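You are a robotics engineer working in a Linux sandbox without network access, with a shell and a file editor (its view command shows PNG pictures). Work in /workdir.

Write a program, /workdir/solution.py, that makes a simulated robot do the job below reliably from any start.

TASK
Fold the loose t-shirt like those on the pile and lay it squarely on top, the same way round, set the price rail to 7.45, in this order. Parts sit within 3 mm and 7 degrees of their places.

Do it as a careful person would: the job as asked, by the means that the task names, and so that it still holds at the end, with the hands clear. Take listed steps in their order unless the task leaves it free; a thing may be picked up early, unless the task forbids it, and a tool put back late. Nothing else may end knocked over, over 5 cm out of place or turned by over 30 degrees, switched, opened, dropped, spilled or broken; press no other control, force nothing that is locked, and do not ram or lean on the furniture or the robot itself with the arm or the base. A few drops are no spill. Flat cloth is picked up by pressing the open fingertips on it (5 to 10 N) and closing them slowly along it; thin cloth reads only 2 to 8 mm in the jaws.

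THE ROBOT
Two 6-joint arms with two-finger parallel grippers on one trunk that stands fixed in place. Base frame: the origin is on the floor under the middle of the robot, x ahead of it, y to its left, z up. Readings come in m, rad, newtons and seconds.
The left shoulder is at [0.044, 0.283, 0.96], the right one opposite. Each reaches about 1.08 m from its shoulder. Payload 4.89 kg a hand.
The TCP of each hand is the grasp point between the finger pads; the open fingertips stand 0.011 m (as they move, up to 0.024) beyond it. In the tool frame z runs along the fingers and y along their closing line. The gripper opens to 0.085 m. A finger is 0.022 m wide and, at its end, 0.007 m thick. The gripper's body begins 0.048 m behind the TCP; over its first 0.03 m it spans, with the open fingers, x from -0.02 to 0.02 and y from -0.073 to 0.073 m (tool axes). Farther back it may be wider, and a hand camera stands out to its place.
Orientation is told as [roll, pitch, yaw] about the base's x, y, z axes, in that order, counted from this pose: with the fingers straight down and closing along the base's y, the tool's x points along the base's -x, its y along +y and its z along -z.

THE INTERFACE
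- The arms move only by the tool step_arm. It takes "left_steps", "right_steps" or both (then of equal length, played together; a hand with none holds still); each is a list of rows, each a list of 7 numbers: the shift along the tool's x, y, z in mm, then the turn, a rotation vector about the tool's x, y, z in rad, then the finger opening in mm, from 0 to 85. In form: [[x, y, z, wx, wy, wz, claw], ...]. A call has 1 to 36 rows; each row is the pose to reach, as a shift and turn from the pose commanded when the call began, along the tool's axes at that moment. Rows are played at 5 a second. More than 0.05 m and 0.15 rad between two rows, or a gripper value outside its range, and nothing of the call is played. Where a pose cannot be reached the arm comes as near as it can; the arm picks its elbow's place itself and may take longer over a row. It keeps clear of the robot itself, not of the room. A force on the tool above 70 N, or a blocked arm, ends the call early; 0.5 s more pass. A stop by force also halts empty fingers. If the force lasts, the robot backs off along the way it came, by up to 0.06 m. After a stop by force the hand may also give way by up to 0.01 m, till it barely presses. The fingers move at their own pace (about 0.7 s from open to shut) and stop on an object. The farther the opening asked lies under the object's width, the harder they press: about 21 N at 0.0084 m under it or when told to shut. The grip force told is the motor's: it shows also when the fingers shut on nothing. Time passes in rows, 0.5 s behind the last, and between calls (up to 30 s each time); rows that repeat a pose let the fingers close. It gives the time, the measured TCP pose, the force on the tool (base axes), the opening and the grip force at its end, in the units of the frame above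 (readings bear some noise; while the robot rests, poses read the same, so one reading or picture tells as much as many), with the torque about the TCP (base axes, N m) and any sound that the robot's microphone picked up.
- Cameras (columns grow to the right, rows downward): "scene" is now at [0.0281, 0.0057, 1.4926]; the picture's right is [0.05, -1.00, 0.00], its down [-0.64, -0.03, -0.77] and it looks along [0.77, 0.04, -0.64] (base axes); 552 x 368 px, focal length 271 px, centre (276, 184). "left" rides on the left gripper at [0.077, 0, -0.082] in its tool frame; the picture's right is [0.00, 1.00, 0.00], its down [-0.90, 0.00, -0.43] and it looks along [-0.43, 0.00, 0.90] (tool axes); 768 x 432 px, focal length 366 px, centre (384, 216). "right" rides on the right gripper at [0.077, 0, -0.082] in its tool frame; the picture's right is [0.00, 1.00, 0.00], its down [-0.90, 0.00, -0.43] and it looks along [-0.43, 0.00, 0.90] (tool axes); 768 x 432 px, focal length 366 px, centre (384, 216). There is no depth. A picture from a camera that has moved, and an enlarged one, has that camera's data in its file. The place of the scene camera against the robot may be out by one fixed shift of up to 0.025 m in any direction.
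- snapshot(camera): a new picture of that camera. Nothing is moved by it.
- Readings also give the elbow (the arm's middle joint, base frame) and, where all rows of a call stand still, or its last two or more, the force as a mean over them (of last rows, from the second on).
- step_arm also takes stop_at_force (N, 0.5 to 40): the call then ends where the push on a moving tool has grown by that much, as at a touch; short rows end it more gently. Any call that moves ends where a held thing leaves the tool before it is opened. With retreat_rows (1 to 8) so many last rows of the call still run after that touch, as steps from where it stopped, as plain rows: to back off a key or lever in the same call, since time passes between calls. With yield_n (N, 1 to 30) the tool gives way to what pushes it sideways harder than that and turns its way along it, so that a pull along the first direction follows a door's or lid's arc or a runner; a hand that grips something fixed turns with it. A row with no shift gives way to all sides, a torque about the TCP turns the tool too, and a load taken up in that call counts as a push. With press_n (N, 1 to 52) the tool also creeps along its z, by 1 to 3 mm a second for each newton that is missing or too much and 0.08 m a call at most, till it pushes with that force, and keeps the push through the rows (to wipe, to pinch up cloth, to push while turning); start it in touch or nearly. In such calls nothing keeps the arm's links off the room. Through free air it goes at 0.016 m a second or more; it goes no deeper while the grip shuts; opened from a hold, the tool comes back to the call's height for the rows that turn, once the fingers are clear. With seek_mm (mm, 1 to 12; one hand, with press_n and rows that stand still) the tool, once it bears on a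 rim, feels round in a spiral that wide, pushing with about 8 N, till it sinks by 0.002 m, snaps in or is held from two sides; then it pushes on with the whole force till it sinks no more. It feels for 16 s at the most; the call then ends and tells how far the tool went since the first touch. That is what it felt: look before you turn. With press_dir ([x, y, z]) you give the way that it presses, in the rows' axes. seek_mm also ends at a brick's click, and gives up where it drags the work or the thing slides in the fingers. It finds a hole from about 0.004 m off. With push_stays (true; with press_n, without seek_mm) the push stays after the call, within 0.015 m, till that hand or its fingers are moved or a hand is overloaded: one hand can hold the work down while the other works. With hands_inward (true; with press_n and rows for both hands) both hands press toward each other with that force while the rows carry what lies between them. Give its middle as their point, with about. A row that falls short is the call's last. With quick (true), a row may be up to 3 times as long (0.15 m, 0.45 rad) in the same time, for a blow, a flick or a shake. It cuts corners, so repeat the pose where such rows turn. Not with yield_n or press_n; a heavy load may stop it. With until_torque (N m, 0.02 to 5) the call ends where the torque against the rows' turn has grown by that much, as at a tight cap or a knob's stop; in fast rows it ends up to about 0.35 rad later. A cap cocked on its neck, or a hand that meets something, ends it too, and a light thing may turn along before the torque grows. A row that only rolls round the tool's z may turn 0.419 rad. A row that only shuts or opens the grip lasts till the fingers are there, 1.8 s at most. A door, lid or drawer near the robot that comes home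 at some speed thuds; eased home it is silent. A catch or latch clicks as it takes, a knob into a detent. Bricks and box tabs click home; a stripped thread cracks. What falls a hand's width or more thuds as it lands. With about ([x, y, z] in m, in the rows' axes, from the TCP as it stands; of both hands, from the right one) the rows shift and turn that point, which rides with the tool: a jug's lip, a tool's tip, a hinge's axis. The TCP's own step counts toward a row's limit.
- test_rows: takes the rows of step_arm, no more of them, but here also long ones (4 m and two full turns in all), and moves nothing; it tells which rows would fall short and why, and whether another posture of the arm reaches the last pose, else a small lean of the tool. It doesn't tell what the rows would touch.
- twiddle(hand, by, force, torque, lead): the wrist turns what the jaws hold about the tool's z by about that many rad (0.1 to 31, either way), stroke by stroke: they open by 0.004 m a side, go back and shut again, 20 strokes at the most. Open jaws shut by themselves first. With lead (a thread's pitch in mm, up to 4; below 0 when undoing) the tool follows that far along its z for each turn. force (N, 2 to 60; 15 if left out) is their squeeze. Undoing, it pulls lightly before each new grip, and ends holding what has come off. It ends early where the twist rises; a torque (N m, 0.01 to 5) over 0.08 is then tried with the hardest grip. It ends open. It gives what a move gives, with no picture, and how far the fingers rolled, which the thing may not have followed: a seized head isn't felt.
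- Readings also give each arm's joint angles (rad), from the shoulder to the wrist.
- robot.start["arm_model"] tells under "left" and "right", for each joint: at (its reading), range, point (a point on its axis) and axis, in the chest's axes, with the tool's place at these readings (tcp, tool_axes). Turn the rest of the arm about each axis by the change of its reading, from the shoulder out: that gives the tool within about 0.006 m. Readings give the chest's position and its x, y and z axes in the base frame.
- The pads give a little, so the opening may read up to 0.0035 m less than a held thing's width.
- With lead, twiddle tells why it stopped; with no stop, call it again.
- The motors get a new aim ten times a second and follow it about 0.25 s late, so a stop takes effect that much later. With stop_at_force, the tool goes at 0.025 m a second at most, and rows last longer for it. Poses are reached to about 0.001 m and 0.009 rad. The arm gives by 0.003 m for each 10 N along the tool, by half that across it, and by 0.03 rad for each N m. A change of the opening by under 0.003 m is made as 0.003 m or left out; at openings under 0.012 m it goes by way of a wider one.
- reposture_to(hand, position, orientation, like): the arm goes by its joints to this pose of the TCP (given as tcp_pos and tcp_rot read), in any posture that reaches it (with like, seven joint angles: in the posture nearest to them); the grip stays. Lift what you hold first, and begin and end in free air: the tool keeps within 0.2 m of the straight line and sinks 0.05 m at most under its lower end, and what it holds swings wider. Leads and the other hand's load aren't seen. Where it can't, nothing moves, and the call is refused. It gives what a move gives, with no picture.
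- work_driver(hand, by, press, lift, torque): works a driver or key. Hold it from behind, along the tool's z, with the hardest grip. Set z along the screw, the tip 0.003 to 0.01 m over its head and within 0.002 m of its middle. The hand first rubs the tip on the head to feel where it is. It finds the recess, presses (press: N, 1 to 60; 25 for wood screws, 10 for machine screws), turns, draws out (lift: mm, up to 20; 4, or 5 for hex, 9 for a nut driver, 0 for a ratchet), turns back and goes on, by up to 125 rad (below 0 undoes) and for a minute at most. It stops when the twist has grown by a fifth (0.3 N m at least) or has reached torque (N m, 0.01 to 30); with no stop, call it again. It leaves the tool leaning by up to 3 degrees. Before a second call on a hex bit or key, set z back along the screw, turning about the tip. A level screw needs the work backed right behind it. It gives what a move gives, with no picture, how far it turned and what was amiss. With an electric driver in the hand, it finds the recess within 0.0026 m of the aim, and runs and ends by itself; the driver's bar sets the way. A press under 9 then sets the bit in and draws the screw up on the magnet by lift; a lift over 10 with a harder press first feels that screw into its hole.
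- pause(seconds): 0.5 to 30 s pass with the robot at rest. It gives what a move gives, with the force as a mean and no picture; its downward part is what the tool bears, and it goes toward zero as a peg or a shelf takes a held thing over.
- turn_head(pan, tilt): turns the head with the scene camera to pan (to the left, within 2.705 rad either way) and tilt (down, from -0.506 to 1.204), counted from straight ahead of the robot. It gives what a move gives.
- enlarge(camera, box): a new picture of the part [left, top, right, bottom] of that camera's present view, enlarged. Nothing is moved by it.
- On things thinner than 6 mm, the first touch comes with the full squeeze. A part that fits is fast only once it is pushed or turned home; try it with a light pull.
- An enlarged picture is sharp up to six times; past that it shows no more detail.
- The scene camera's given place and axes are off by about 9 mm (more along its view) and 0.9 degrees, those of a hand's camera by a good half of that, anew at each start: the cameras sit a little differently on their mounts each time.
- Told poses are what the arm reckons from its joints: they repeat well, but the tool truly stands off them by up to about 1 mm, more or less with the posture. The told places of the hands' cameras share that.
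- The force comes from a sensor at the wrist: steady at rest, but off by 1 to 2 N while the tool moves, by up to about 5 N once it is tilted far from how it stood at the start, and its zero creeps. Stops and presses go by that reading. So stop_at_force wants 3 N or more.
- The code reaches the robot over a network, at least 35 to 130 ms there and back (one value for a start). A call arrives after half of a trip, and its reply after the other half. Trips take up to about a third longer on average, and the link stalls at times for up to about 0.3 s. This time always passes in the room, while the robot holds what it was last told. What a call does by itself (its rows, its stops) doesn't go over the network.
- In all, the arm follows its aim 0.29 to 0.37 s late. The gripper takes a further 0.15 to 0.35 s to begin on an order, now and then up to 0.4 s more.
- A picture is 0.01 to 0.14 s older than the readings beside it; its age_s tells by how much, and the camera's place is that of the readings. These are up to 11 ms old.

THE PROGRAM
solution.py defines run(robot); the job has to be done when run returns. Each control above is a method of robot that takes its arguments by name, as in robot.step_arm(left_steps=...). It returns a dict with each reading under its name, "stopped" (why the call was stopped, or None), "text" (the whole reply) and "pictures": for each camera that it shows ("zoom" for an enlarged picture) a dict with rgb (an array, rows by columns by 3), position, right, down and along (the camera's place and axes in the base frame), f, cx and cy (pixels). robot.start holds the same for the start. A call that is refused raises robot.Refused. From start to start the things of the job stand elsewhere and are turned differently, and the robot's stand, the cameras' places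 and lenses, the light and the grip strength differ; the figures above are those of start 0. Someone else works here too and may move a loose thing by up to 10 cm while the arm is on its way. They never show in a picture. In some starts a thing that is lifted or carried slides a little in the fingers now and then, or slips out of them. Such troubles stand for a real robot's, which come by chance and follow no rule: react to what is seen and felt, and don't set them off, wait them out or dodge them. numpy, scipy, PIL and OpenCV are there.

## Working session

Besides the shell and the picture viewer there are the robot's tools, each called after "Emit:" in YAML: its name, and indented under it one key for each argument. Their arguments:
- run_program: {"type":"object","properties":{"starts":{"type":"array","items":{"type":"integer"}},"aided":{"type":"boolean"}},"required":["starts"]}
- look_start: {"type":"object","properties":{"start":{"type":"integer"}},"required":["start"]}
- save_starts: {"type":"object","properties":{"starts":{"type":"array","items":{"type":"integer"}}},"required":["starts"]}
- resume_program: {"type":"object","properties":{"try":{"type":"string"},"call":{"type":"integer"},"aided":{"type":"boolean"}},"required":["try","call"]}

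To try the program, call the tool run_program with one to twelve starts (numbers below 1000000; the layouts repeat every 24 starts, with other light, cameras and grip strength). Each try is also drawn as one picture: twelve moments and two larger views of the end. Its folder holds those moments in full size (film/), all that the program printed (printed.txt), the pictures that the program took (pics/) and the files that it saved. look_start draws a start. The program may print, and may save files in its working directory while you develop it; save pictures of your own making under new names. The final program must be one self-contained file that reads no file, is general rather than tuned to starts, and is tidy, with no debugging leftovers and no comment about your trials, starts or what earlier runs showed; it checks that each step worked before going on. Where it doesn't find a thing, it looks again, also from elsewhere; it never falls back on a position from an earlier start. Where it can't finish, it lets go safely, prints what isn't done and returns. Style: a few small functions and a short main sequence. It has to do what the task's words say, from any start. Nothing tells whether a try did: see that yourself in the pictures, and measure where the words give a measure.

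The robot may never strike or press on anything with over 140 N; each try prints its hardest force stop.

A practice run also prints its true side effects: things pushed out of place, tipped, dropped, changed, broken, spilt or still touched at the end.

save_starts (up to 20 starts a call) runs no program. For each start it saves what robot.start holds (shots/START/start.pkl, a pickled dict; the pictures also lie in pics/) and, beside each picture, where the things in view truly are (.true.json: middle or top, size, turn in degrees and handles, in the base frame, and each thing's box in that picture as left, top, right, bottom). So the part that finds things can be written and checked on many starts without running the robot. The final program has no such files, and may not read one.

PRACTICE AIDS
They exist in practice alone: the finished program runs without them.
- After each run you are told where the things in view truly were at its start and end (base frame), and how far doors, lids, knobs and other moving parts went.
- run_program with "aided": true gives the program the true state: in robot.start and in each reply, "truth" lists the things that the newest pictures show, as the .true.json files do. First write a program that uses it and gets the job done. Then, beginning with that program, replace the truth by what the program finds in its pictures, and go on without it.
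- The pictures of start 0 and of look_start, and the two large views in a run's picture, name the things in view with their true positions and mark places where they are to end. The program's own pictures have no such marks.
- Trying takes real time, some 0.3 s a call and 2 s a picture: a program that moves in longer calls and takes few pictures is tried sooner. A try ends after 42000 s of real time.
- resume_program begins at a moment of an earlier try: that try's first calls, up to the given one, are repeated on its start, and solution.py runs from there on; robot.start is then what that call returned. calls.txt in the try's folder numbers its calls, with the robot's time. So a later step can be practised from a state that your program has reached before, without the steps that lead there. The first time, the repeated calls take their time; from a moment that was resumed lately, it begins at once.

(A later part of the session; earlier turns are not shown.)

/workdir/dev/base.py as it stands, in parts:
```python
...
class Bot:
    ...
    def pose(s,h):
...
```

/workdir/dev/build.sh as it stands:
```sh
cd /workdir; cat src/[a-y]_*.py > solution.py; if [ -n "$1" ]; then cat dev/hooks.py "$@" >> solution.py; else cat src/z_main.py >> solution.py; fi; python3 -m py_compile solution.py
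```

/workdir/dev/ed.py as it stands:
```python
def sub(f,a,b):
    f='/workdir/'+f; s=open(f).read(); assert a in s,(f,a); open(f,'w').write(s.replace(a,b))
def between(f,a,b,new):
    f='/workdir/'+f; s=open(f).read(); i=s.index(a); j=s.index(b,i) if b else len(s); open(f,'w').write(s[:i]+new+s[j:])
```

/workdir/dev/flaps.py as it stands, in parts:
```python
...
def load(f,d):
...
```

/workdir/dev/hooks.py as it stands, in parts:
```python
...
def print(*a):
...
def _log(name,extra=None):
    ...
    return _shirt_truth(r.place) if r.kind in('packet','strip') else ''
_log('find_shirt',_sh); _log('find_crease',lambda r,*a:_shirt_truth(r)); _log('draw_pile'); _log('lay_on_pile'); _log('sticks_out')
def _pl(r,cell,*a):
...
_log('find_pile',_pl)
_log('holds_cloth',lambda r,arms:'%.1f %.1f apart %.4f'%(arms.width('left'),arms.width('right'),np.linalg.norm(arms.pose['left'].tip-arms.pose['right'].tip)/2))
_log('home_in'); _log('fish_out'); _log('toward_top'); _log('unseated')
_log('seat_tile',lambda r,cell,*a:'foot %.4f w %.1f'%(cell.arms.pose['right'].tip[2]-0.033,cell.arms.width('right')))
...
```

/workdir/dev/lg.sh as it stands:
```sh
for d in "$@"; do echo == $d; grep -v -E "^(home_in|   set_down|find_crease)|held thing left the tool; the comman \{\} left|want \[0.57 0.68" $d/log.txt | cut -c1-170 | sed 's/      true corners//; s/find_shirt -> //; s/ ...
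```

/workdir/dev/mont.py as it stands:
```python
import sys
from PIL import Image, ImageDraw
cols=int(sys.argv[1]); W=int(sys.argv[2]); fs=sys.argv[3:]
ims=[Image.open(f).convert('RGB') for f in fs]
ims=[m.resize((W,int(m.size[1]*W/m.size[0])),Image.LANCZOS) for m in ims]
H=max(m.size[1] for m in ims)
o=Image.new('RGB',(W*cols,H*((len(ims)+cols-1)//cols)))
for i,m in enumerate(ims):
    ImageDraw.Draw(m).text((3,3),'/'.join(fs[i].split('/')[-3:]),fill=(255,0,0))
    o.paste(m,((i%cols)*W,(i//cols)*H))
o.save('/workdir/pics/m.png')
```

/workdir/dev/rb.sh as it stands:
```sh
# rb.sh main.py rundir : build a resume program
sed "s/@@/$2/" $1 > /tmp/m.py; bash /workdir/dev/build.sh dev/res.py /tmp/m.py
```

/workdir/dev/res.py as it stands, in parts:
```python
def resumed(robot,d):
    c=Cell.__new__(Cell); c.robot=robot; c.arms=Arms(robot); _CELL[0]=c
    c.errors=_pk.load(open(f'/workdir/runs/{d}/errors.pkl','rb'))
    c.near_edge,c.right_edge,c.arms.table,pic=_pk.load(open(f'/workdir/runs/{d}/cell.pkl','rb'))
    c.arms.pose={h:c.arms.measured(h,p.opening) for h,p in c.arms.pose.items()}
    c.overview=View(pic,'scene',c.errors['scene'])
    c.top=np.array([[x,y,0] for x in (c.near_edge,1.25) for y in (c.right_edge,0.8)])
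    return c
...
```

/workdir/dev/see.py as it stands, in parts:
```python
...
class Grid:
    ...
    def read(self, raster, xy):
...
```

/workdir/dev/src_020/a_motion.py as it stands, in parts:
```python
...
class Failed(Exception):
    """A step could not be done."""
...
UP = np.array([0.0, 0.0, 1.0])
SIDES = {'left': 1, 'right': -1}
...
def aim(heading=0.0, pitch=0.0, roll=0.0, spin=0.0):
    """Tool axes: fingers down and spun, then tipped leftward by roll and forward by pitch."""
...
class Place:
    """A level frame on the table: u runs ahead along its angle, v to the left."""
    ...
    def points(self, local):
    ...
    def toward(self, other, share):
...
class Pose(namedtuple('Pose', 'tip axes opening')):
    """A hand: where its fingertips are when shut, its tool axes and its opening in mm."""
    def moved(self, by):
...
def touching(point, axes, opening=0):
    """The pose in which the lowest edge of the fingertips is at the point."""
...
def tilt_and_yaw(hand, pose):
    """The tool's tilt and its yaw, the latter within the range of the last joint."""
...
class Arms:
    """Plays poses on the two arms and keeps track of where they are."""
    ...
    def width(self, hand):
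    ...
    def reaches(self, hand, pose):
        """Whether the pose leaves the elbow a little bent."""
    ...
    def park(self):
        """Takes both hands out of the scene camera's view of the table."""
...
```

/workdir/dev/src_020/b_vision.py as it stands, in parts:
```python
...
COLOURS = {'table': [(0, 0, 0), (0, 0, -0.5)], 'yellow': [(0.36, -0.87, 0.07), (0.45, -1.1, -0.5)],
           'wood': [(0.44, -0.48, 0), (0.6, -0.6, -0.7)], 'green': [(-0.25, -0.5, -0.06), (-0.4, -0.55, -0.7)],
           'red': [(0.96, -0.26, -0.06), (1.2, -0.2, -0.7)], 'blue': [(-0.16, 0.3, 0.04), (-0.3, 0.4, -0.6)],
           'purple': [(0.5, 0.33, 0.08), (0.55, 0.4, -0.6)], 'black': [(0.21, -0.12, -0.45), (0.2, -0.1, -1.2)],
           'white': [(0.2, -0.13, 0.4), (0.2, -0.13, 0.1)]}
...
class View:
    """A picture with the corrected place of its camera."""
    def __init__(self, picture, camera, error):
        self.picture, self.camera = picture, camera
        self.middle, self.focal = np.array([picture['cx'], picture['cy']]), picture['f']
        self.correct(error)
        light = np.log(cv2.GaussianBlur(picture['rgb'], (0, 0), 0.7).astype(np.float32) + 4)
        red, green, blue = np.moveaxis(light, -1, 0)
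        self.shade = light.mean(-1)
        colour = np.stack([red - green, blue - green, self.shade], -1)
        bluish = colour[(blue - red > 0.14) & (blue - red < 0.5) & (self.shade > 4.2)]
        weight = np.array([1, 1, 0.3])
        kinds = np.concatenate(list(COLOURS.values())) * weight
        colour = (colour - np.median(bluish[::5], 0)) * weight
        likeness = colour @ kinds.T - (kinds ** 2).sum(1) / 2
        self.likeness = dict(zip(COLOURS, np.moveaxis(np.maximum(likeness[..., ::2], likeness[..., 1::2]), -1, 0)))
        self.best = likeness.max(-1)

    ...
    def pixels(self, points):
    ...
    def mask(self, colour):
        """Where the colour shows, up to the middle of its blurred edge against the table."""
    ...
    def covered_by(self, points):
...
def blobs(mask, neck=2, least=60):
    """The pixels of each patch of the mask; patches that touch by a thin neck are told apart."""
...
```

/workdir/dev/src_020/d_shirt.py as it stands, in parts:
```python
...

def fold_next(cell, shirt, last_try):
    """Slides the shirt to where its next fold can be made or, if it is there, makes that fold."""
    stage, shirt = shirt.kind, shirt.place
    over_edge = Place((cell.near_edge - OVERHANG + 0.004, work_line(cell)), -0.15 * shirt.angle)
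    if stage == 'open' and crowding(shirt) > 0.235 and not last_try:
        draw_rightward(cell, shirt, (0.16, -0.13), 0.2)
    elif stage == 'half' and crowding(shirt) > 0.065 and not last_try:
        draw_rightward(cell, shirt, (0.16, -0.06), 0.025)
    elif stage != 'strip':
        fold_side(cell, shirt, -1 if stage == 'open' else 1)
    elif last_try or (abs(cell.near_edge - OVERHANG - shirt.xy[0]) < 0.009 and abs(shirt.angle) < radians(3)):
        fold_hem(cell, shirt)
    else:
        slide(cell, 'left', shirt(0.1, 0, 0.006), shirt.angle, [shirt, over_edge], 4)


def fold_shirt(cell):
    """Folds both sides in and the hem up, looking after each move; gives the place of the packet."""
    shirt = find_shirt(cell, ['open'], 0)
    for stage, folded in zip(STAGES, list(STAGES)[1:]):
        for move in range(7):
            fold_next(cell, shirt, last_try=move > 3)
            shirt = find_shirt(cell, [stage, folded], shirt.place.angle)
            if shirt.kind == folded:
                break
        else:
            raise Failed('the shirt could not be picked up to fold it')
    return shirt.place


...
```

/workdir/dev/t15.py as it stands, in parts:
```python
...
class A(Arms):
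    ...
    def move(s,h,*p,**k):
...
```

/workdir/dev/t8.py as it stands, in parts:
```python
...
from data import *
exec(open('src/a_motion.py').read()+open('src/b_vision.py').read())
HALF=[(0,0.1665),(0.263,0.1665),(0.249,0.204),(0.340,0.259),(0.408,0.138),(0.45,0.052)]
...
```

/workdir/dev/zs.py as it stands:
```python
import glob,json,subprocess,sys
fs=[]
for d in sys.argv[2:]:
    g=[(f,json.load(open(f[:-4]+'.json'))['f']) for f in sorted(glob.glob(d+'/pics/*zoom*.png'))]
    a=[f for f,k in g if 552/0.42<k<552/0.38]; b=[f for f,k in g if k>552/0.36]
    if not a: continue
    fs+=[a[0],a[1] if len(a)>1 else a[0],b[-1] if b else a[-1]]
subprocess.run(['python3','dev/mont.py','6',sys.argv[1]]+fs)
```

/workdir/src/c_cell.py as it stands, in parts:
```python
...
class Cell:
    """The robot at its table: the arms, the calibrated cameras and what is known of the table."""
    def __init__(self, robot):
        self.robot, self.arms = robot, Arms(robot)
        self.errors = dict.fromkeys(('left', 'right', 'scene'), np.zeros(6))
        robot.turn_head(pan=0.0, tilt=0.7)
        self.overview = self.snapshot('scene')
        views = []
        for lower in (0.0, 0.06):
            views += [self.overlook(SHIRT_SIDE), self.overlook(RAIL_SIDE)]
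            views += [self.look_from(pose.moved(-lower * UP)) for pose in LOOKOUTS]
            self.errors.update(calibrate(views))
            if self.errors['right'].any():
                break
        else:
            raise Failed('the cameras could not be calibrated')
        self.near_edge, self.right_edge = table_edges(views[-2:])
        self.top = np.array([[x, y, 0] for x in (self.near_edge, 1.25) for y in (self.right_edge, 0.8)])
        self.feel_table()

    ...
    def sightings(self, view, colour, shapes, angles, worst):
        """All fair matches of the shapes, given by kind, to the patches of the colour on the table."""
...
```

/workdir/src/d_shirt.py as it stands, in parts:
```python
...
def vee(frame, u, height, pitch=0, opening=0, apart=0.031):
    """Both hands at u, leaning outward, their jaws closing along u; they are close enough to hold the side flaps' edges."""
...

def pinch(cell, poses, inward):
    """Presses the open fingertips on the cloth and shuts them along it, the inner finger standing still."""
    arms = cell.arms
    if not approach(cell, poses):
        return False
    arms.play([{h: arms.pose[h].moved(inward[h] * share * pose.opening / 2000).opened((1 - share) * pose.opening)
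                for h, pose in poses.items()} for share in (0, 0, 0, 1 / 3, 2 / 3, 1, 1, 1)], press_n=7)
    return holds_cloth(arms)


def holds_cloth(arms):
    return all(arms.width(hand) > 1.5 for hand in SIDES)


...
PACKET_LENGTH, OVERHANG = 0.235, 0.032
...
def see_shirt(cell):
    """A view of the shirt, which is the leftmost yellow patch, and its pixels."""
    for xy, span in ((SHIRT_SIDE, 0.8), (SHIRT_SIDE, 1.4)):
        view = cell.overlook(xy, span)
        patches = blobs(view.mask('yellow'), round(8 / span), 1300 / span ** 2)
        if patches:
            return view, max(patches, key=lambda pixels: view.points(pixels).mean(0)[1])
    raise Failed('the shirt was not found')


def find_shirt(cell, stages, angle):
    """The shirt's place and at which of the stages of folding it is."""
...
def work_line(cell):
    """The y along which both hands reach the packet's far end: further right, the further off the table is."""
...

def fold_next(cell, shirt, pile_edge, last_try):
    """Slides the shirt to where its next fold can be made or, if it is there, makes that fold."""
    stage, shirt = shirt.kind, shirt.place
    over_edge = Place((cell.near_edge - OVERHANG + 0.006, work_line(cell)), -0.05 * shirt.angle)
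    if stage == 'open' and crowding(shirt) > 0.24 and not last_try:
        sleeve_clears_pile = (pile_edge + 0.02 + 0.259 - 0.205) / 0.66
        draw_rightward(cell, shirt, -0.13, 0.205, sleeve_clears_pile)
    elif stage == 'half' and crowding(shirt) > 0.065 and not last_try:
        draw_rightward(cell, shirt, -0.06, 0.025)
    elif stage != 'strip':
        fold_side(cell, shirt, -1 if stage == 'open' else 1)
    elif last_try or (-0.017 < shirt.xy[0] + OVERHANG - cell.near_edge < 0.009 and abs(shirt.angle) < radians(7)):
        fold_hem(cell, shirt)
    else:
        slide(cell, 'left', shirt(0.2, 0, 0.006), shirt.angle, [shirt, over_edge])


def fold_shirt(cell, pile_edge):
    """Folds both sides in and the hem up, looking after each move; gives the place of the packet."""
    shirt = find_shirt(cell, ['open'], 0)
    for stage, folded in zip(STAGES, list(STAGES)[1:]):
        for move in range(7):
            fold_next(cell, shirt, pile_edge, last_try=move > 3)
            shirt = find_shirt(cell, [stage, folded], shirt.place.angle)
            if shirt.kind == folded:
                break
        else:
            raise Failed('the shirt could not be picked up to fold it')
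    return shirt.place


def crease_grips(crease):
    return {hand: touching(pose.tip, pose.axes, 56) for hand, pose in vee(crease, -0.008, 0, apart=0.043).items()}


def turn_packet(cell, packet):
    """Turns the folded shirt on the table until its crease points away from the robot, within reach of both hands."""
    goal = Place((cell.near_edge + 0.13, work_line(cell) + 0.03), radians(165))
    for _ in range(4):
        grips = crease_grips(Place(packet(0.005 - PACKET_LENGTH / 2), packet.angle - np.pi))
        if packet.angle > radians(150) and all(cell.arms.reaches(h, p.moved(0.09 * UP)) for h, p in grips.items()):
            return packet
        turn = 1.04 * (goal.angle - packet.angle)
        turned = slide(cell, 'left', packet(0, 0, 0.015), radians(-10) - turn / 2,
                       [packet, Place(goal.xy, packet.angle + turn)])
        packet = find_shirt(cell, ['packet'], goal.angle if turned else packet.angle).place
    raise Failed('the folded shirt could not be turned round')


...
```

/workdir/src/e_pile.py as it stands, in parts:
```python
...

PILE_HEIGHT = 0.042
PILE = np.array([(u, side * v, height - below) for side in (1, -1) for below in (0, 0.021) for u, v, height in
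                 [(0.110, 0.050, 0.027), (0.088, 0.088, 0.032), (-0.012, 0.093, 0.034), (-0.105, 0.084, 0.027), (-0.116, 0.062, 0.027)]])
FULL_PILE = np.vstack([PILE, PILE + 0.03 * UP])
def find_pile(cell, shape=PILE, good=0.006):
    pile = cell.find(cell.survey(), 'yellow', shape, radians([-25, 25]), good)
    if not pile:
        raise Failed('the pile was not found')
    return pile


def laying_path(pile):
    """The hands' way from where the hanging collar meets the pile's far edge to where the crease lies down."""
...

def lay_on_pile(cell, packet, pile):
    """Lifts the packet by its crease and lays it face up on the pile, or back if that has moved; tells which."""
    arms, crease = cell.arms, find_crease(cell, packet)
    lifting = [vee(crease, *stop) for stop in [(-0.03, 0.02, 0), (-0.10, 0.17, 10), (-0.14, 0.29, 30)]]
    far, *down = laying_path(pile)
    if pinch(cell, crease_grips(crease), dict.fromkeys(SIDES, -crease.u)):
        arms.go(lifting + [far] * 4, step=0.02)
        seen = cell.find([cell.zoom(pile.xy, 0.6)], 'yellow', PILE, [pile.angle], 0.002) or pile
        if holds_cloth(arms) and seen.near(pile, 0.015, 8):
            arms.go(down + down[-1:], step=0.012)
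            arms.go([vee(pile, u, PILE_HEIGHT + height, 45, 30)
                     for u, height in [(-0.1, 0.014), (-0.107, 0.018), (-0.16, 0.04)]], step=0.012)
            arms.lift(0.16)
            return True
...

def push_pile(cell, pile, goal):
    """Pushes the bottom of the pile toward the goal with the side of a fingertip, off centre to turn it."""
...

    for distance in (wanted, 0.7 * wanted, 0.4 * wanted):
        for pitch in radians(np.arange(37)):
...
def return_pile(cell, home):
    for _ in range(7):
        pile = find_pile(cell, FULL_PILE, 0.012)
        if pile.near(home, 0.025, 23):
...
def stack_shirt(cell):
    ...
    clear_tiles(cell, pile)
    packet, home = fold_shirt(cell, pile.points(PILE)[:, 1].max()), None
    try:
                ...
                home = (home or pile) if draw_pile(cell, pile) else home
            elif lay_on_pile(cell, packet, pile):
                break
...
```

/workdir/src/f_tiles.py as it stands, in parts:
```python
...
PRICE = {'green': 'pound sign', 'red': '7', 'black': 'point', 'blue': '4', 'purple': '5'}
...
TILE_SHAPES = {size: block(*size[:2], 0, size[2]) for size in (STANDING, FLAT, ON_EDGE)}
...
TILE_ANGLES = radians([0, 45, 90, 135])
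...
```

View /workdir/pics/m.png

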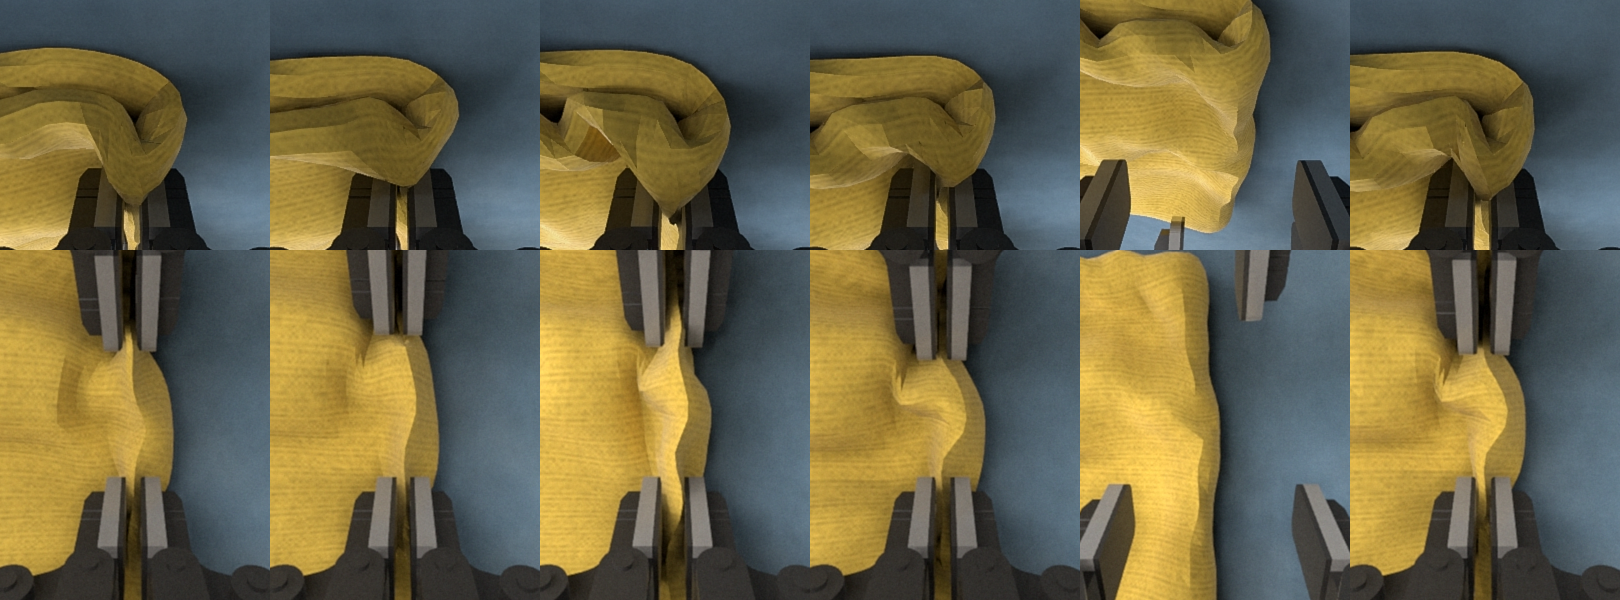

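```bash
cd /workdir; cat > /tmp/r.py <<'E'
exec(''.join(open('/workdir/src/'+f).read() for f in('a_motion.py','b_vision.py','c_cell.py','d_shirt.py','e_pile.py')))
A=Arms.__new__(Arms); A.table=0.74
import sys; sys.path.insert(0,'/workdir/dev')
class C: pass
c=C(); c.arms=A; c.cloth_has_moved=lambda:False
def mv(h,*p,**k):
    print(h,[(q.tip.round(3),np.degrees(tilt_and_yaw(h,q)).round()) for q in p]); return False
A.move=mv; A.lift=lambda *a:None
push_pile(c,Place((0.937,-0.096),radians(-2.8)),Place((0.981,-0.107),radians(-20.1)))
for x,y,a in [(0.981,-0.107,-20.1),(0.97,-0.10,-15),(0.96,-0.1,-10),(0.955,-0.1,-5),(0.955,-0.08,-10),(0.96,-0.06,-10),(0.96,-0.06,-5),(0.97,-0.06,0),(0.97,-0.09,0),(0.97,-0.11,5)]:
    P=Place((x,y),radians(a)); print(x,y,a,[ {h:round(1000*max([d for d in np.arange(-0.15,0.1,0.002) if A.reaches(h,p.moved(d*P.u))])) for h,p in ps.items()} for ps in laying_path(P)])
E
python3 /tmp/r.py; sed -n 1,12p runs/036_start1011/log.txt | cut -c1-120
```

```text
left [(array([ 0.781, -0.062,  0.112]), array([ -3., -14., -14.])), (array([ 0.79 , -0.023,  0.012]), array([ -3., -14., -14.]))]
0.981 -0.107 -20.1 [{'left': -86, 'right': 66}, {'left': -82, 'right': 70}, {'left': 96, 'right': 98}]
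0.97 -0.1 -15 [{'left': -62, 'right': 66}, {'left': -58, 'right': 70}, {'left': 98, 'right': 98}]
0.96 -0.1 -10 [{'left': -44, 'right': 64}, {'left': -40, 'right': 68}, {'left': 98, 'right': 98}]
0.955 -0.1 -5 [{'left': -30, 'right': 58}, {'left': -26, 'right': 62}, {'left': 98, 'right': 98}]
0.955 -0.08 -10 [{'left': -30, 'right': 66}, {'left': -26, 'right': 70}, {'left': 98, 'right': 98}]
0.96 -0.06 -10 [{'left': -28, 'right': 54}, {'left': -24, 'right': 58}, {'left': 98, 'right': 98}]
0.96 -0.06 -5 [{'left': -18, 'right': 44}, {'left': -14, 'right': 48}, {'left': 98, 'right': 98}]
0.97 -0.06 0 [{'left': -18, 'right': 22}, {'left': -14, 'right': 26}, {'left': 98, 'right': 98}]
0.97 -0.09 0 [{'left': -32, 'right': 30}, {'left': -28, 'right': 34}, {'left': 98, 'right': 98}]
0.97 -0.11 5 [{'left': -34, 'right': 22}, {'left': -30, 'right': 26}, {'left': 98, 'right': 98}]
find_pile -> (0.981 -0.107 -20.1) t=36 
home_in red -> up 1.2mm (0.714 -0.028 125.3) t=72 
   set_down right [ 0.69  -0.08   0.033] short by 0.0009 [-0.2, 0.6, 0.9] w 14.8 (right hand): the force on the tool cha
   set_down left [ 0.812 -0.002  0.033] short by 0.0000 [-0.1, 0.2, 1.0] w 14.8 (left hand): the force on the tool chang
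home_in purple -> up 0.9mm (0.812 -0.003 120.5) t=165 
   set_down right [ 0.872 -0.278  0.033] short by 0.0009 [-0.4, 0.1, 0.7] w 14.8 (right hand): the force on the tool cha
find_shirt -> open 0.9mm (0.731 0.370 -6.6) t=202 
find_shirt -> open 1.8mm (0.702 0.252 5.3) t=217 
holds_cloth -> True t=227 4.1 3.7 apart 0.1626
find_shirt -> half 3.5mm (0.701 0.246 6.0) t=241 
  NOT ARRIVED t=252 stopped in row 3 (left hand): the held thing left the tool; the comman {} left want [0.899 0.122 0.1
find_shirt -> half 3.4mm (0.729 0.131 17.9) t=256 
```

```bash
cd /workdir; cat > /tmp/m2.py <<'E'
def run(robot):
    arms=Arms(robot); arms.park()
    way=Place((0.937,-0.096),radians(-14)); side=-1
    axes = aim(way.angle - side * np.pi / 2, 0, side * radians(14), side * np.pi / 2)
    print(arms.reply['left_joint angles'])
    arms.move('left',Pose(np.array([0.781,-0.062,0.112]),axes,0))
    print(arms.reply['text'][:900]); print(arms.reply['left_joint angles'])
E
bash dev/build.sh /tmp/m2.py
```

```text
(no output)
```

Emit:
run_program:
  starts: [1011]
  aided: true

```text
start 1011: the program ran to its end; ended at 8 s after 2 calls; force stops 0; side effects: none; picture: runs/041_start1011/film.png
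truly, at the start (base frame, m): yellow t-shirt middle [0.959, 0.345, 0.742], its own corners (two of the hem, then the upper outer ends) [[0.709, 0.207, 0.742], [0.749, 0.538, 0.742], [1.104, 0.582, 0.743], [1.043, 0.081, 0.743]], the middle of its top edge [1.161, 0.32, 0.742], 100% lying open; price rail middle [0.77, -0.16, 0.753], turned -90.0 degrees; green pound tile middle [0.691, -0.195, 0.766], turned 0.0 degrees; red seven tile middle [0.714, -0.028, 0.766], turned -56.0 degrees; black point tile middle [0.698, -0.274, 0.766], turned -115.0 degrees; blue four tile middle [0.707, -0.133, 0.766], turned -127.0 degrees; purple five tile middle [0.811, 0.099, 0.766], turned -137.0 degrees; folded yellow t-shirt middle [0.98, -0.108, 0.771], turned -108.0 degrees; folded yellow t-shirt middle [0.978, -0.103, 0.75], turned -111.0 degrees
truly, at the end (base frame, m): yellow t-shirt middle [0.959, 0.345, 0.742], its own corners (two of the hem, then the upper outer ends) [[0.709, 0.207, 0.742], [0.749, 0.538, 0.742], [1.104, 0.582, 0.743], [1.043, 0.081, 0.743]], the middle of its top edge [1.161, 0.32, 0.742], 100% lying open; price rail middle [0.77, -0.16, 0.753], turned -90.0 degrees; green pound tile middle [0.691, -0.195, 0.766], turned 0.0 degrees; red seven tile middle [0.714, -0.028, 0.766], turned -56.0 degrees; black point tile middle [0.698, -0.274, 0.766], turned -115.0 degrees; blue four tile middle [0.707, -0.133, 0.766], turned -127.0 degrees; purple five tile middle [0.811, 0.099, 0.766], turned -137.0 degrees; folded yellow t-shirt middle [0.98, -0.108, 0.771], turned -108.0 degrees; folded yellow t-shirt middle [0.978, -0.103, 0.75], turned -111.0 degrees; blue seed tube middle [0.786, -0.75, 0.769], turned -90.0 degrees; dust blower middle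 [0.786, -0.816, 0.782], turned -90.0 degrees; soil tamper middle [0.853, -0.75, 0.775], turned -90.0 degrees; purple seed tube middle [0.719, -0.882, 0.769], turned -90.0 degrees; yellow seed tube middle [0.853, -0.816, 0.769], turned -90.0 degrees; red seed tube middle [0.786, -0.882, 0.769], turned -90.0 degrees
```

```bash
cd /workdir; cat runs/041*/log.txt
```

```text
[-0.71, 0.192, 0.0, 1.667, 1.857, 1.569, -0.71]
t: 8.3
left_tcp_pos: [0.7761, -0.0596, 0.8756]
left_tcp_rot: [0.0, -0.246, -0.242]
left_contact_force: [-0.9, 1.4, -0.5]
left_wrist_torque: [-0.23, -0.15, -0.03]
left_width: 0.0
left_finger_force: 19.4
left_joint angles: [0.449, 0.897, 0.0, 1.037, 2.173, 1.62, 0.199]
left_elbow: [0.3562, 0.27, 1.2251]
right_tcp_pos: [0.5697, -0.5796, 1.0234]
right_tcp_rot: [0.0, 0.0, 0.0]
right_contact_force: [0.2, 0.3, -0.1]
right_wrist_torque: [-0.05, 0.04, 0.0]
right_width: 0.0851
right_finger_force: 0.0
right_joint angles: [-0.557, 0.101, 0.0, 1.773, 1.874, 1.571, -0.557]
right_elbow: [0.1001, -0.437, 1.383]
left joints allow a turn about the tool's z of: [3.142, -2.793]
chest position: [0.0, 0.0, 0.96]
chest axes: [[1.0, 0.0, 0.0], [0.0, 1.0, 0.0], [0.0, 0.0, 1.0]]
head pan, tilt: [0.126, 0.752]
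[0.449, 0.897, 0.0, 1.037, 2.173, 1.62, 0.199]
```

```bash
cd /workdir; python3 - <<'E'
import sys; sys.path.insert(0,'dev')
from ed import *
sub('src/d_shirt.py','''def pinch(cell, poses, inward):
    """Presses the open fingertips on the cloth and shuts them along it, the inner finger standing still."""''','''def pinch(cell, poses, toward):
    """Presses the open fingertips on the cloth and shuts them along it, toward the finger that stands still."""''')
sub('src/d_shirt.py','moved(inward[h] * share','moved(toward[h] * share')
sub('src/d_shirt.py',"touching(pose.tip, pose.axes, 56) for hand, pose in vee(crease, -0.008, 0, apart=0.043)","touching(pose.tip, pose.axes, 52) for hand, pose in vee(crease, -0.018, 0, apart=0.043)")
sub('src/d_shirt.py',"goal = Place((cell.near_edge + 0.13, work_line(cell) + 0.03), radians(165))","goal = Place((cell.near_edge + 0.10, 0.19), radians(165))")
sub('src/d_shirt.py',"Place(packet(0.005 - PACKET_LENGTH / 2), packet.angle - np.pi)","Place(packet(-0.015 - PACKET_LENGTH / 2), packet.angle - np.pi)")
sub('src/d_shirt.py',"p.moved(0.09 * UP)) for h, p in grips","p.moved(0.05 * UP)) for h, p in grips")
sub('src/d_shirt.py','''def holds_cloth(arms):
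    return all(arms.width(hand) > 1.5 for hand in SIDES)''','''def holds_cloth(arms, thicker_than=1.5):
    return all(arms.width(hand) > thicker_than for hand in SIDES)''')
sub('src/e_pile.py',"def lay_on_pile(cell, packet, pile):","def lay_on_pile(cell, packet, pile, last_try):")
sub('src/e_pile.py',"[(-0.03, 0.02, 0), (-0.10, 0.17, 10), (-0.14, 0.29, 30)]","[(0.005, 0.02, 0), (-0.065, 0.17, 10), (-0.105, 0.29, 30)]")
sub('src/e_pile.py',"    if pinch(cell, crease_grips(crease), dict.fromkeys(SIDES, -crease.u)):","    if pinch(cell, crease_grips(crease), dict.fromkeys(SIDES, crease.u)) and (last_try or holds_cloth(arms, ALL_LAYERS)):")
sub('src/e_pile.py',"PILE_HEIGHT = 0.042\n","PILE_HEIGHT = 0.042\nALL_LAYERS = 3.7  # the jaws read more than this many mm when they hold the side flaps too\n")
sub('src/e_pile.py',"""        for _ in range(7):
            packet, pile = turn""","""        for go in range(8):
            packet, pile = turn""")
sub('src/e_pile.py',"elif lay_on_pile(cell, packet, pile):","elif lay_on_pile(cell, packet, pile, last_try=go > 3):")
sub('src/e_pile.py',"    for distance in (wanted, 0.7","    arms.park()\n    for distance in (wanted, 0.7")
sub('dev/hooks.py',"_log('holds_cloth',lambda r,arms:","_log('holds_cloth',lambda r,arms,*a:")
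E
cat > dev/g10.py <<'E'
def run(robot):
    cell=resumed(robot,'@@'); arms=cell.arms
    global find_pile, clear_tiles, fold_shirt
    clear_tiles=lambda *a:None
    fold_shirt=lambda *a:find_shirt(cell,['packet'],ANGLE).place
    try: stack_shirt(cell)
    except Failed as e: print('Not done',e)
    arms.park()
ANGLE=0
E
bash dev/rb.sh dev/g10.py 036_start1011; for s in 1011:329 1010:267 1016:331; do awk -v t=${s#*:} '$2>t-1 && $2<t+1' runs/036_start${s%:*}/calls.txt | tr '\n' ';'; echo; done
```

```text
141 328.8 s step_arm;142 329.3 s enlarge;143 329.8 s enlarge;
117 267.2 s step_arm;118 267.5 s enlarge;119 267.9 s enlarge;
144 330.7 s step_arm;145 331.1 s enlarge;146 331.5 s enlarge;
```

```bash
cd /workdir; python3 - <<'E'
import sys; sys.path.insert(0,'dev')
from ed import *
sub('src/b_vision.py',"weight = np.array([1, 1, 0.3])","weight = np.float32([1, 1, 0.3])")
sub('src/b_vision.py',"kinds = np.concatenate(list(COLOURS.values())) * weight","kinds = np.concatenate(list(COLOURS.values()), dtype=np.float32) * weight")
sub('dev/hooks.py',"_log('unseated')","_log('unseated',lambda *a:'rss %d'%(__import__('resource').getrusage(0).ru_maxrss/1024))")
sub('dev/hooks.py',"_log('sticks_out')","_log('sticks_out',lambda *a:'rss %d'%(__import__('resource').getrusage(0).ru_maxrss/1024))")
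E
bash dev/rb.sh dev/g10.py 036_start1011
```

```text
(no output)
```

Emit:
resume_program:
  try: "036_start1011"
  call: 143

```text
start 1011: the program ran to its end; ended at 423 s after 55 calls; force stops 0; side effects: none; picture: runs/042_start1011/film.png
truly, at the start (base frame, m): yellow t-shirt middle [0.959, 0.345, 0.742], its own corners (two of the hem, then the upper outer ends) [[0.709, 0.207, 0.742], [0.749, 0.538, 0.742], [1.104, 0.582, 0.743], [1.043, 0.081, 0.743]], the middle of its top edge [1.161, 0.32, 0.742], 100% lying open; price rail middle [0.77, -0.16, 0.753], turned -90.0 degrees; green pound tile middle [0.691, -0.195, 0.766], turned 0.0 degrees; red seven tile middle [0.714, -0.028, 0.766], turned -56.0 degrees; black point tile middle [0.698, -0.274, 0.766], turned -115.0 degrees; blue four tile middle [0.707, -0.133, 0.766], turned -127.0 degrees; purple five tile middle [0.811, 0.099, 0.766], turned -137.0 degrees; folded yellow t-shirt middle [0.98, -0.108, 0.771], turned -108.0 degrees; folded yellow t-shirt middle [0.978, -0.103, 0.75], turned -111.0 degrees
truly, at the end (base frame, m): yellow t-shirt middle [0.965, -0.125, 0.795], its own corners (two of the hem, then the upper outer ends) [[1.053, -0.075, 0.789], [1.024, -0.173, 0.79], [1.029, -0.119, 0.787], [1.026, -0.153, 0.795]], the middle of its top edge [1.088, -0.138, 0.78], 29% lying open; price rail middle [0.77, -0.16, 0.753], turned -90.0 degrees; green pound tile middle [0.691, -0.195, 0.766], turned 0.0 degrees; red seven tile middle [0.69, -0.08, 0.766], turned -60.0 degrees; black point tile middle [0.698, -0.274, 0.766], turned -115.0 degrees; blue four tile middle [0.707, -0.133, 0.766], turned -127.0 degrees; purple five tile middle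 [0.872, -0.278, 0.766], turned 120.0 degrees; blue seed tube middle [0.786, -0.75, 0.769], turned -90.0 degrees; dust blower middle [0.786, -0.816, 0.782], turned -90.0 degrees; soil tamper middle [0.853, -0.75, 0.775], turned -90.0 degrees; purple seed tube middle [0.719, -0.882, 0.769], turned -90.0 degrees
```

```bash
cd /workdir; bash dev/rb.sh dev/g10.py 036_start1010
```

```text
(no output)
```

Emit:
resume_program:
  try: "036_start1010"
  call: 119

```text
start 1010: the program ran to its end; ended at 367 s after 55 calls; force stops 0; side effects: none; picture: runs/043_start1010/film.png
truly, at the start (base frame, m): yellow t-shirt middle [0.891, 0.198, 0.742], its own corners (two of the hem, then the upper outer ends) [[0.657, 0.035, 0.742], [0.662, 0.368, 0.742], [1.01, 0.448, 0.743], [1.002, -0.056, 0.743]], the middle of its top edge [1.094, 0.195, 0.742], 100% lying open; price rail middle [0.715, -0.324, 0.753], turned -97.0 degrees; green pound tile middle [0.675, -0.054, 0.766], turned -147.0 degrees; red seven tile middle [0.695, -0.151, 0.766], turned 82.0 degrees; black point tile middle [0.653, -0.463, 0.766], turned 44.0 degrees; blue four tile middle [0.631, -0.044, 0.766], turned 72.0 degrees; purple five tile middle [0.649, -0.337, 0.766], turned -95.0 degrees
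truly, at the end (base frame, m): yellow t-shirt middle [1.009, -0.235, 0.796], its own corners (two of the hem, then the upper outer ends) [[1.08, -0.165, 0.786], [1.077, -0.249, 0.789], [1.055, -0.226, 0.8], [1.065, -0.26, 0.808]], the middle of its top edge [1.13, -0.235, 0.783], 30% lying open; price rail middle [0.715, -0.324, 0.753], turned -97.0 degrees; green pound tile middle [0.756, -0.102, 0.766], turned 120.0 degrees; red seven tile middle [0.695, -0.151, 0.766], turned 82.0 degrees; black point tile middle [0.653, -0.463, 0.766], turned 44.0 degrees; blue four tile middle [0.657, -0.108, 0.766], turned -60.0 degrees; purple five tile middle [0.649, -0.337, 0.766], turned -95.0 degrees; blue seed tube middle [0.736, -0.9, 0.769], turned -90.0 degrees
```

```bash
cd /workdir; bash dev/rb.sh dev/g10.py 036_start1016
```

```text
(no output)
```

Emit:
resume_program:
  try: "036_start1016"
  call: 146

```text
start 1016: the program ran to its end; ended at 427 s after 54 calls; force stops 0; side effects: none; picture: runs/044_start1016/film.png
truly, at the start (base frame, m): yellow t-shirt middle [0.87, 0.253, 0.742], its own corners (two of the hem, then the upper outer ends) [[0.645, 0.078, 0.742], [0.632, 0.41, 0.742], [0.975, 0.51, 0.743], [0.995, 0.006, 0.743]], the middle of its top edge [1.073, 0.261, 0.742], 100% lying open; price rail middle [0.704, -0.263, 0.753], turned -90.0 degrees; green pound tile middle [0.645, -0.245, 0.766], turned -99.0 degrees; red seven tile middle [0.788, -0.01, 0.766], turned -168.0 degrees; black point tile middle [0.816, -0.097, 0.766], turned 73.0 degrees; blue four tile middle [0.653, -0.083, 0.766], turned 175.0 degrees; purple five tile middle [0.747, -0.12, 0.766], turned 167.0 degrees; folded yellow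 t-shirt middle [0.915, -0.29, 0.771], turned -75.0 degrees; folded yellow t-shirt middle [0.914, -0.281, 0.75], turned -78.0 degrees
truly, at the end (base frame, m): yellow t-shirt middle [0.923, -0.294, 0.795], its own corners (two of the hem, then the upper outer ends) [[0.99, -0.217, 0.788], [1.005, -0.293, 0.789], [0.973, -0.271, 0.787], [0.986, -0.301, 0.802]], the middle of its top edge [1.04, -0.264, 0.783], 30% lying open; price rail middle [0.704, -0.263, 0.753], turned -90.0 degrees; green pound tile middle [0.645, -0.245, 0.766], turned -99.0 degrees; red seven tile middle [0.644, -0.136, 0.766], turned 120.0 degrees; black point tile middle [0.724, -0.425, 0.766], turned -60.0 degrees; blue four tile middle [0.653, -0.083, 0.766], turned 175.0 degrees; purple five tile middle [0.669, -0.411, 0.766], turned 120.0 degrees; blue seed tube middle [0.736, -0.85, 0.769], turned -90.0 degrees; soil tamper middle [0.803, -0.85, 0.775], turned -90.0 degrees
```

```bash
cd /workdir; bash dev/lg.sh runs/04[234]*; python3 dev/zs.py 280 runs/04[234]*
```

```text
== runs/042_start1011
find_pile -> (0.982 -0.107 -20.2) t=330 
packet 8.2mm (0.831 0.113 -1.1) t=330 
packet 7.8mm (0.768 0.186 165.5) t=347 
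find_pile -> (0.981 -0.107 -20.2) t=347 
draw_pile -> True t=357 
packet 7.8mm (0.769 0.186 165.2) t=360 
find_pile -> (0.954 -0.058 0.0) t=360 
draw_pile -> True t=370 
packet 7.8mm (0.769 0.186 165.2) t=374 
find_pile -> (0.949 -0.054 0.6) t=374 
True t=383 6.7 6.3 apart 0.0307
True t=383 6.7 6.3 apart 0.0307
True t=392 5.6 5.6 apart 0.0310
lay_on_pile -> True t=403 
find_pile -> (0.950 -0.056 -1.0) t=407 
find_pile -> (0.970 -0.122 -8.5) t=422 
find_pile -> (0.970 -0.122 -8.2) t=422 
sticks_out -> 0.010847417591490256 t=422 rss 179
== runs/043_start1010
find_pile -> (1.012 -0.226 -4.3) t=268 
packet 7.0mm (0.796 0.160 0.6) t=268 
packet 8.5mm (0.717 0.189 163.2) t=286 
find_pile -> (1.012 -0.226 -4.3) t=286 
draw_pile -> True t=297 
packet 8.3mm (0.717 0.188 163.2) t=301 
find_pile -> (0.948 -0.054 4.2) t=301 
True t=311 6.7 6.4 apart 0.0306
True t=311 6.7 6.4 apart 0.0306
True t=321 5.1 5.6 apart 0.0310
lay_on_pile -> True t=333 
find_pile -> (0.945 -0.056 2.9) t=337 
find_pile -> (0.972 -0.148 0.1) t=352 
find_pile -> (1.013 -0.232 4.8) t=366 
find_pile -> (1.014 -0.231 4.7) t=366 
sticks_out -> 0.009367248443381345 t=366 rss 180
== runs/044_start1016
find_pile -> (0.914 -0.289 13.7) t=332 
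packet 5.8mm (0.774 0.162 0.1) t=332 
packet 7.8mm (0.718 0.186 168.2) t=348 
find_pile -> (0.915 -0.289 14.0) t=348 
draw_pile -> True t=358 
packet 7.9mm (0.718 0.186 168.3) t=362 
find_pile -> (0.916 -0.152 13.2) t=362 
True t=372 6.3 5.3 apart 0.0309
True t=372 6.3 5.3 apart 0.0309
True t=382 4.0 5.0 apart 0.0310
lay_on_pile -> True t=393 
find_pile -> (0.915 -0.154 15.9) t=398 
find_pile -> (0.902 -0.246 7.2) t=413 
find_pile -> (0.927 -0.288 16.0) t=426 
find_pile -> (0.927 -0.287 16.0) t=426 
sticks_out -> 0.010698233475932961 t=426 rss 180
```

View /workdir/pics/m.png

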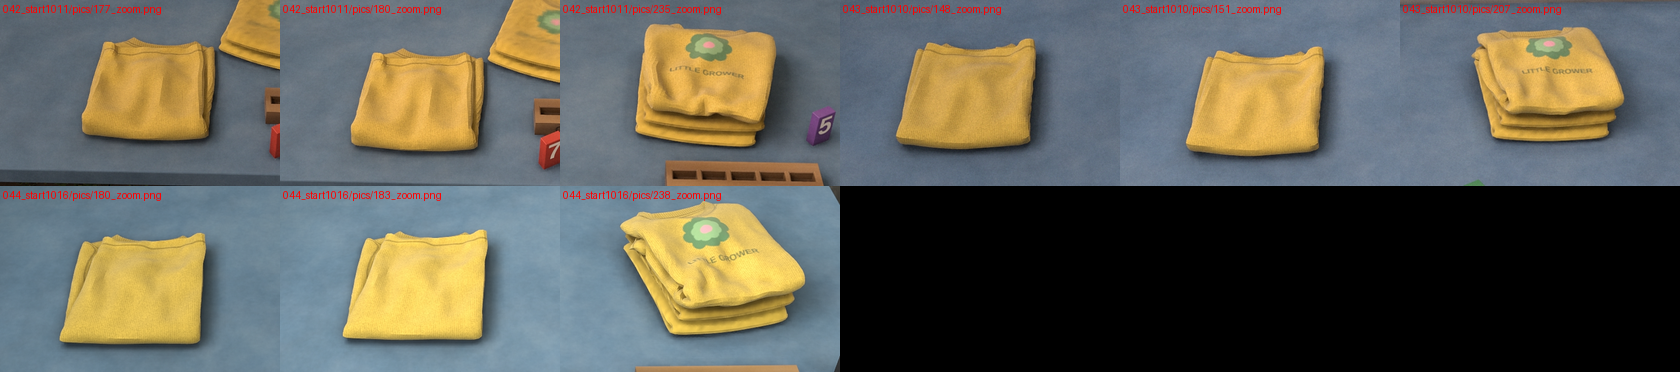

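```bash
cd /workdir; python3 - <<'E'
import sys; sys.path.insert(0,'dev')
from ed import *
sub('src/d_shirt.py','''"""A view of the shirt, which is the leftmost yellow patch, and its pixels."""''','''"""A view of the shirt, which is the leftmost yellow patch beside the pile, and its pixels."""''')
sub('src/d_shirt.py',"blobs(view.mask('yellow'), round(8 / span), 1300 / span ** 2)","blobs(view.mask('yellow') & ~view.covered_by(cell.pile_outline), round(8 / span), 1300 / span ** 2)")
sub('src/e_pile.py',"""        raise Failed('the pile was not found')
""","""        raise Failed('the pile was not found')
    cell.pile_outline = pile.points(shape)
""")
sub('src/e_pile.py',"fold_shirt(cell, pile.points(PILE)[:, 1].max()), None","fold_shirt(cell), None")
sub('src/d_shirt.py',"def fold_shirt(cell, pile_edge):","def fold_shirt(cell):")
sub('src/d_shirt.py',"fold_next(cell, shirt, pile_edge, last_try=","fold_next(cell, shirt, last_try=")
sub('src/d_shirt.py',"def fold_next(cell, shirt, pile_edge, last_try):","def fold_next(cell, shirt, last_try):")
sub('src/d_shirt.py',"(pile_edge + 0.02","(cell.pile_outline[:, 1].max() + 0.02")
sub('src/c_cell.py',"""        self.errors = dict.fromkeys(('left', 'right', 'scene'), np.zeros(6))
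""","""        self.errors = dict.fromkeys(('right', 'scene'), np.zeros(6))
        self.last_seen = self.pile_outline = None
""")
sub('dev/res.py',"    c.overview=","    c.errors['left']=np.zeros(6)\n    c.overview=")
E
ls runs/036_start1023/pics | tail -3; cat > /tmp/r.py <<'E'
import sys,glob,time,pickle,json,resource
from PIL import Image
exec(''.join(open(f).read() for f in sorted(glob.glob('/workdir/src/[a-y]_*.py'))))
d='/workdir/runs/036_start1023'
f=sorted(glob.glob(d+'/pics/*.png'))[-1]
j=json.load(open(f[:-4]+'.json')); p={k:np.array(v) if isinstance(v,list) else v for k,v in j.items()}; p['rgb']=np.array(Image.open(f).convert('RGB'))
v=View(p,'right',pickle.load(open(d+'/errors.pkl','rb'))['right'])
c=Cell.__new__(Cell); c.top=np.array([[x,y,0] for x in (0.6,1.25) for y in (-0.45,0.8)])
for col in PRICE:
    t=time.time(); print(col,len(c.sightings(v,col,TILE_SHAPES,TILE_ANGLES,0.004)),round(time.time()-t,1))
print(resource.getrusage(0).ru_maxrss/1024)
E
python3 /tmp/r.py
```

```text
049_zoom.png
052_right.json
052_right.png
green 0 0.0
red 4 0.1
black 0 0.2
blue 0 0.0
purple 6 0.1
173.91015625
```

```bash
cd /workdir; bash dev/build.sh src/z_main.py
```

```text
(no output)
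```

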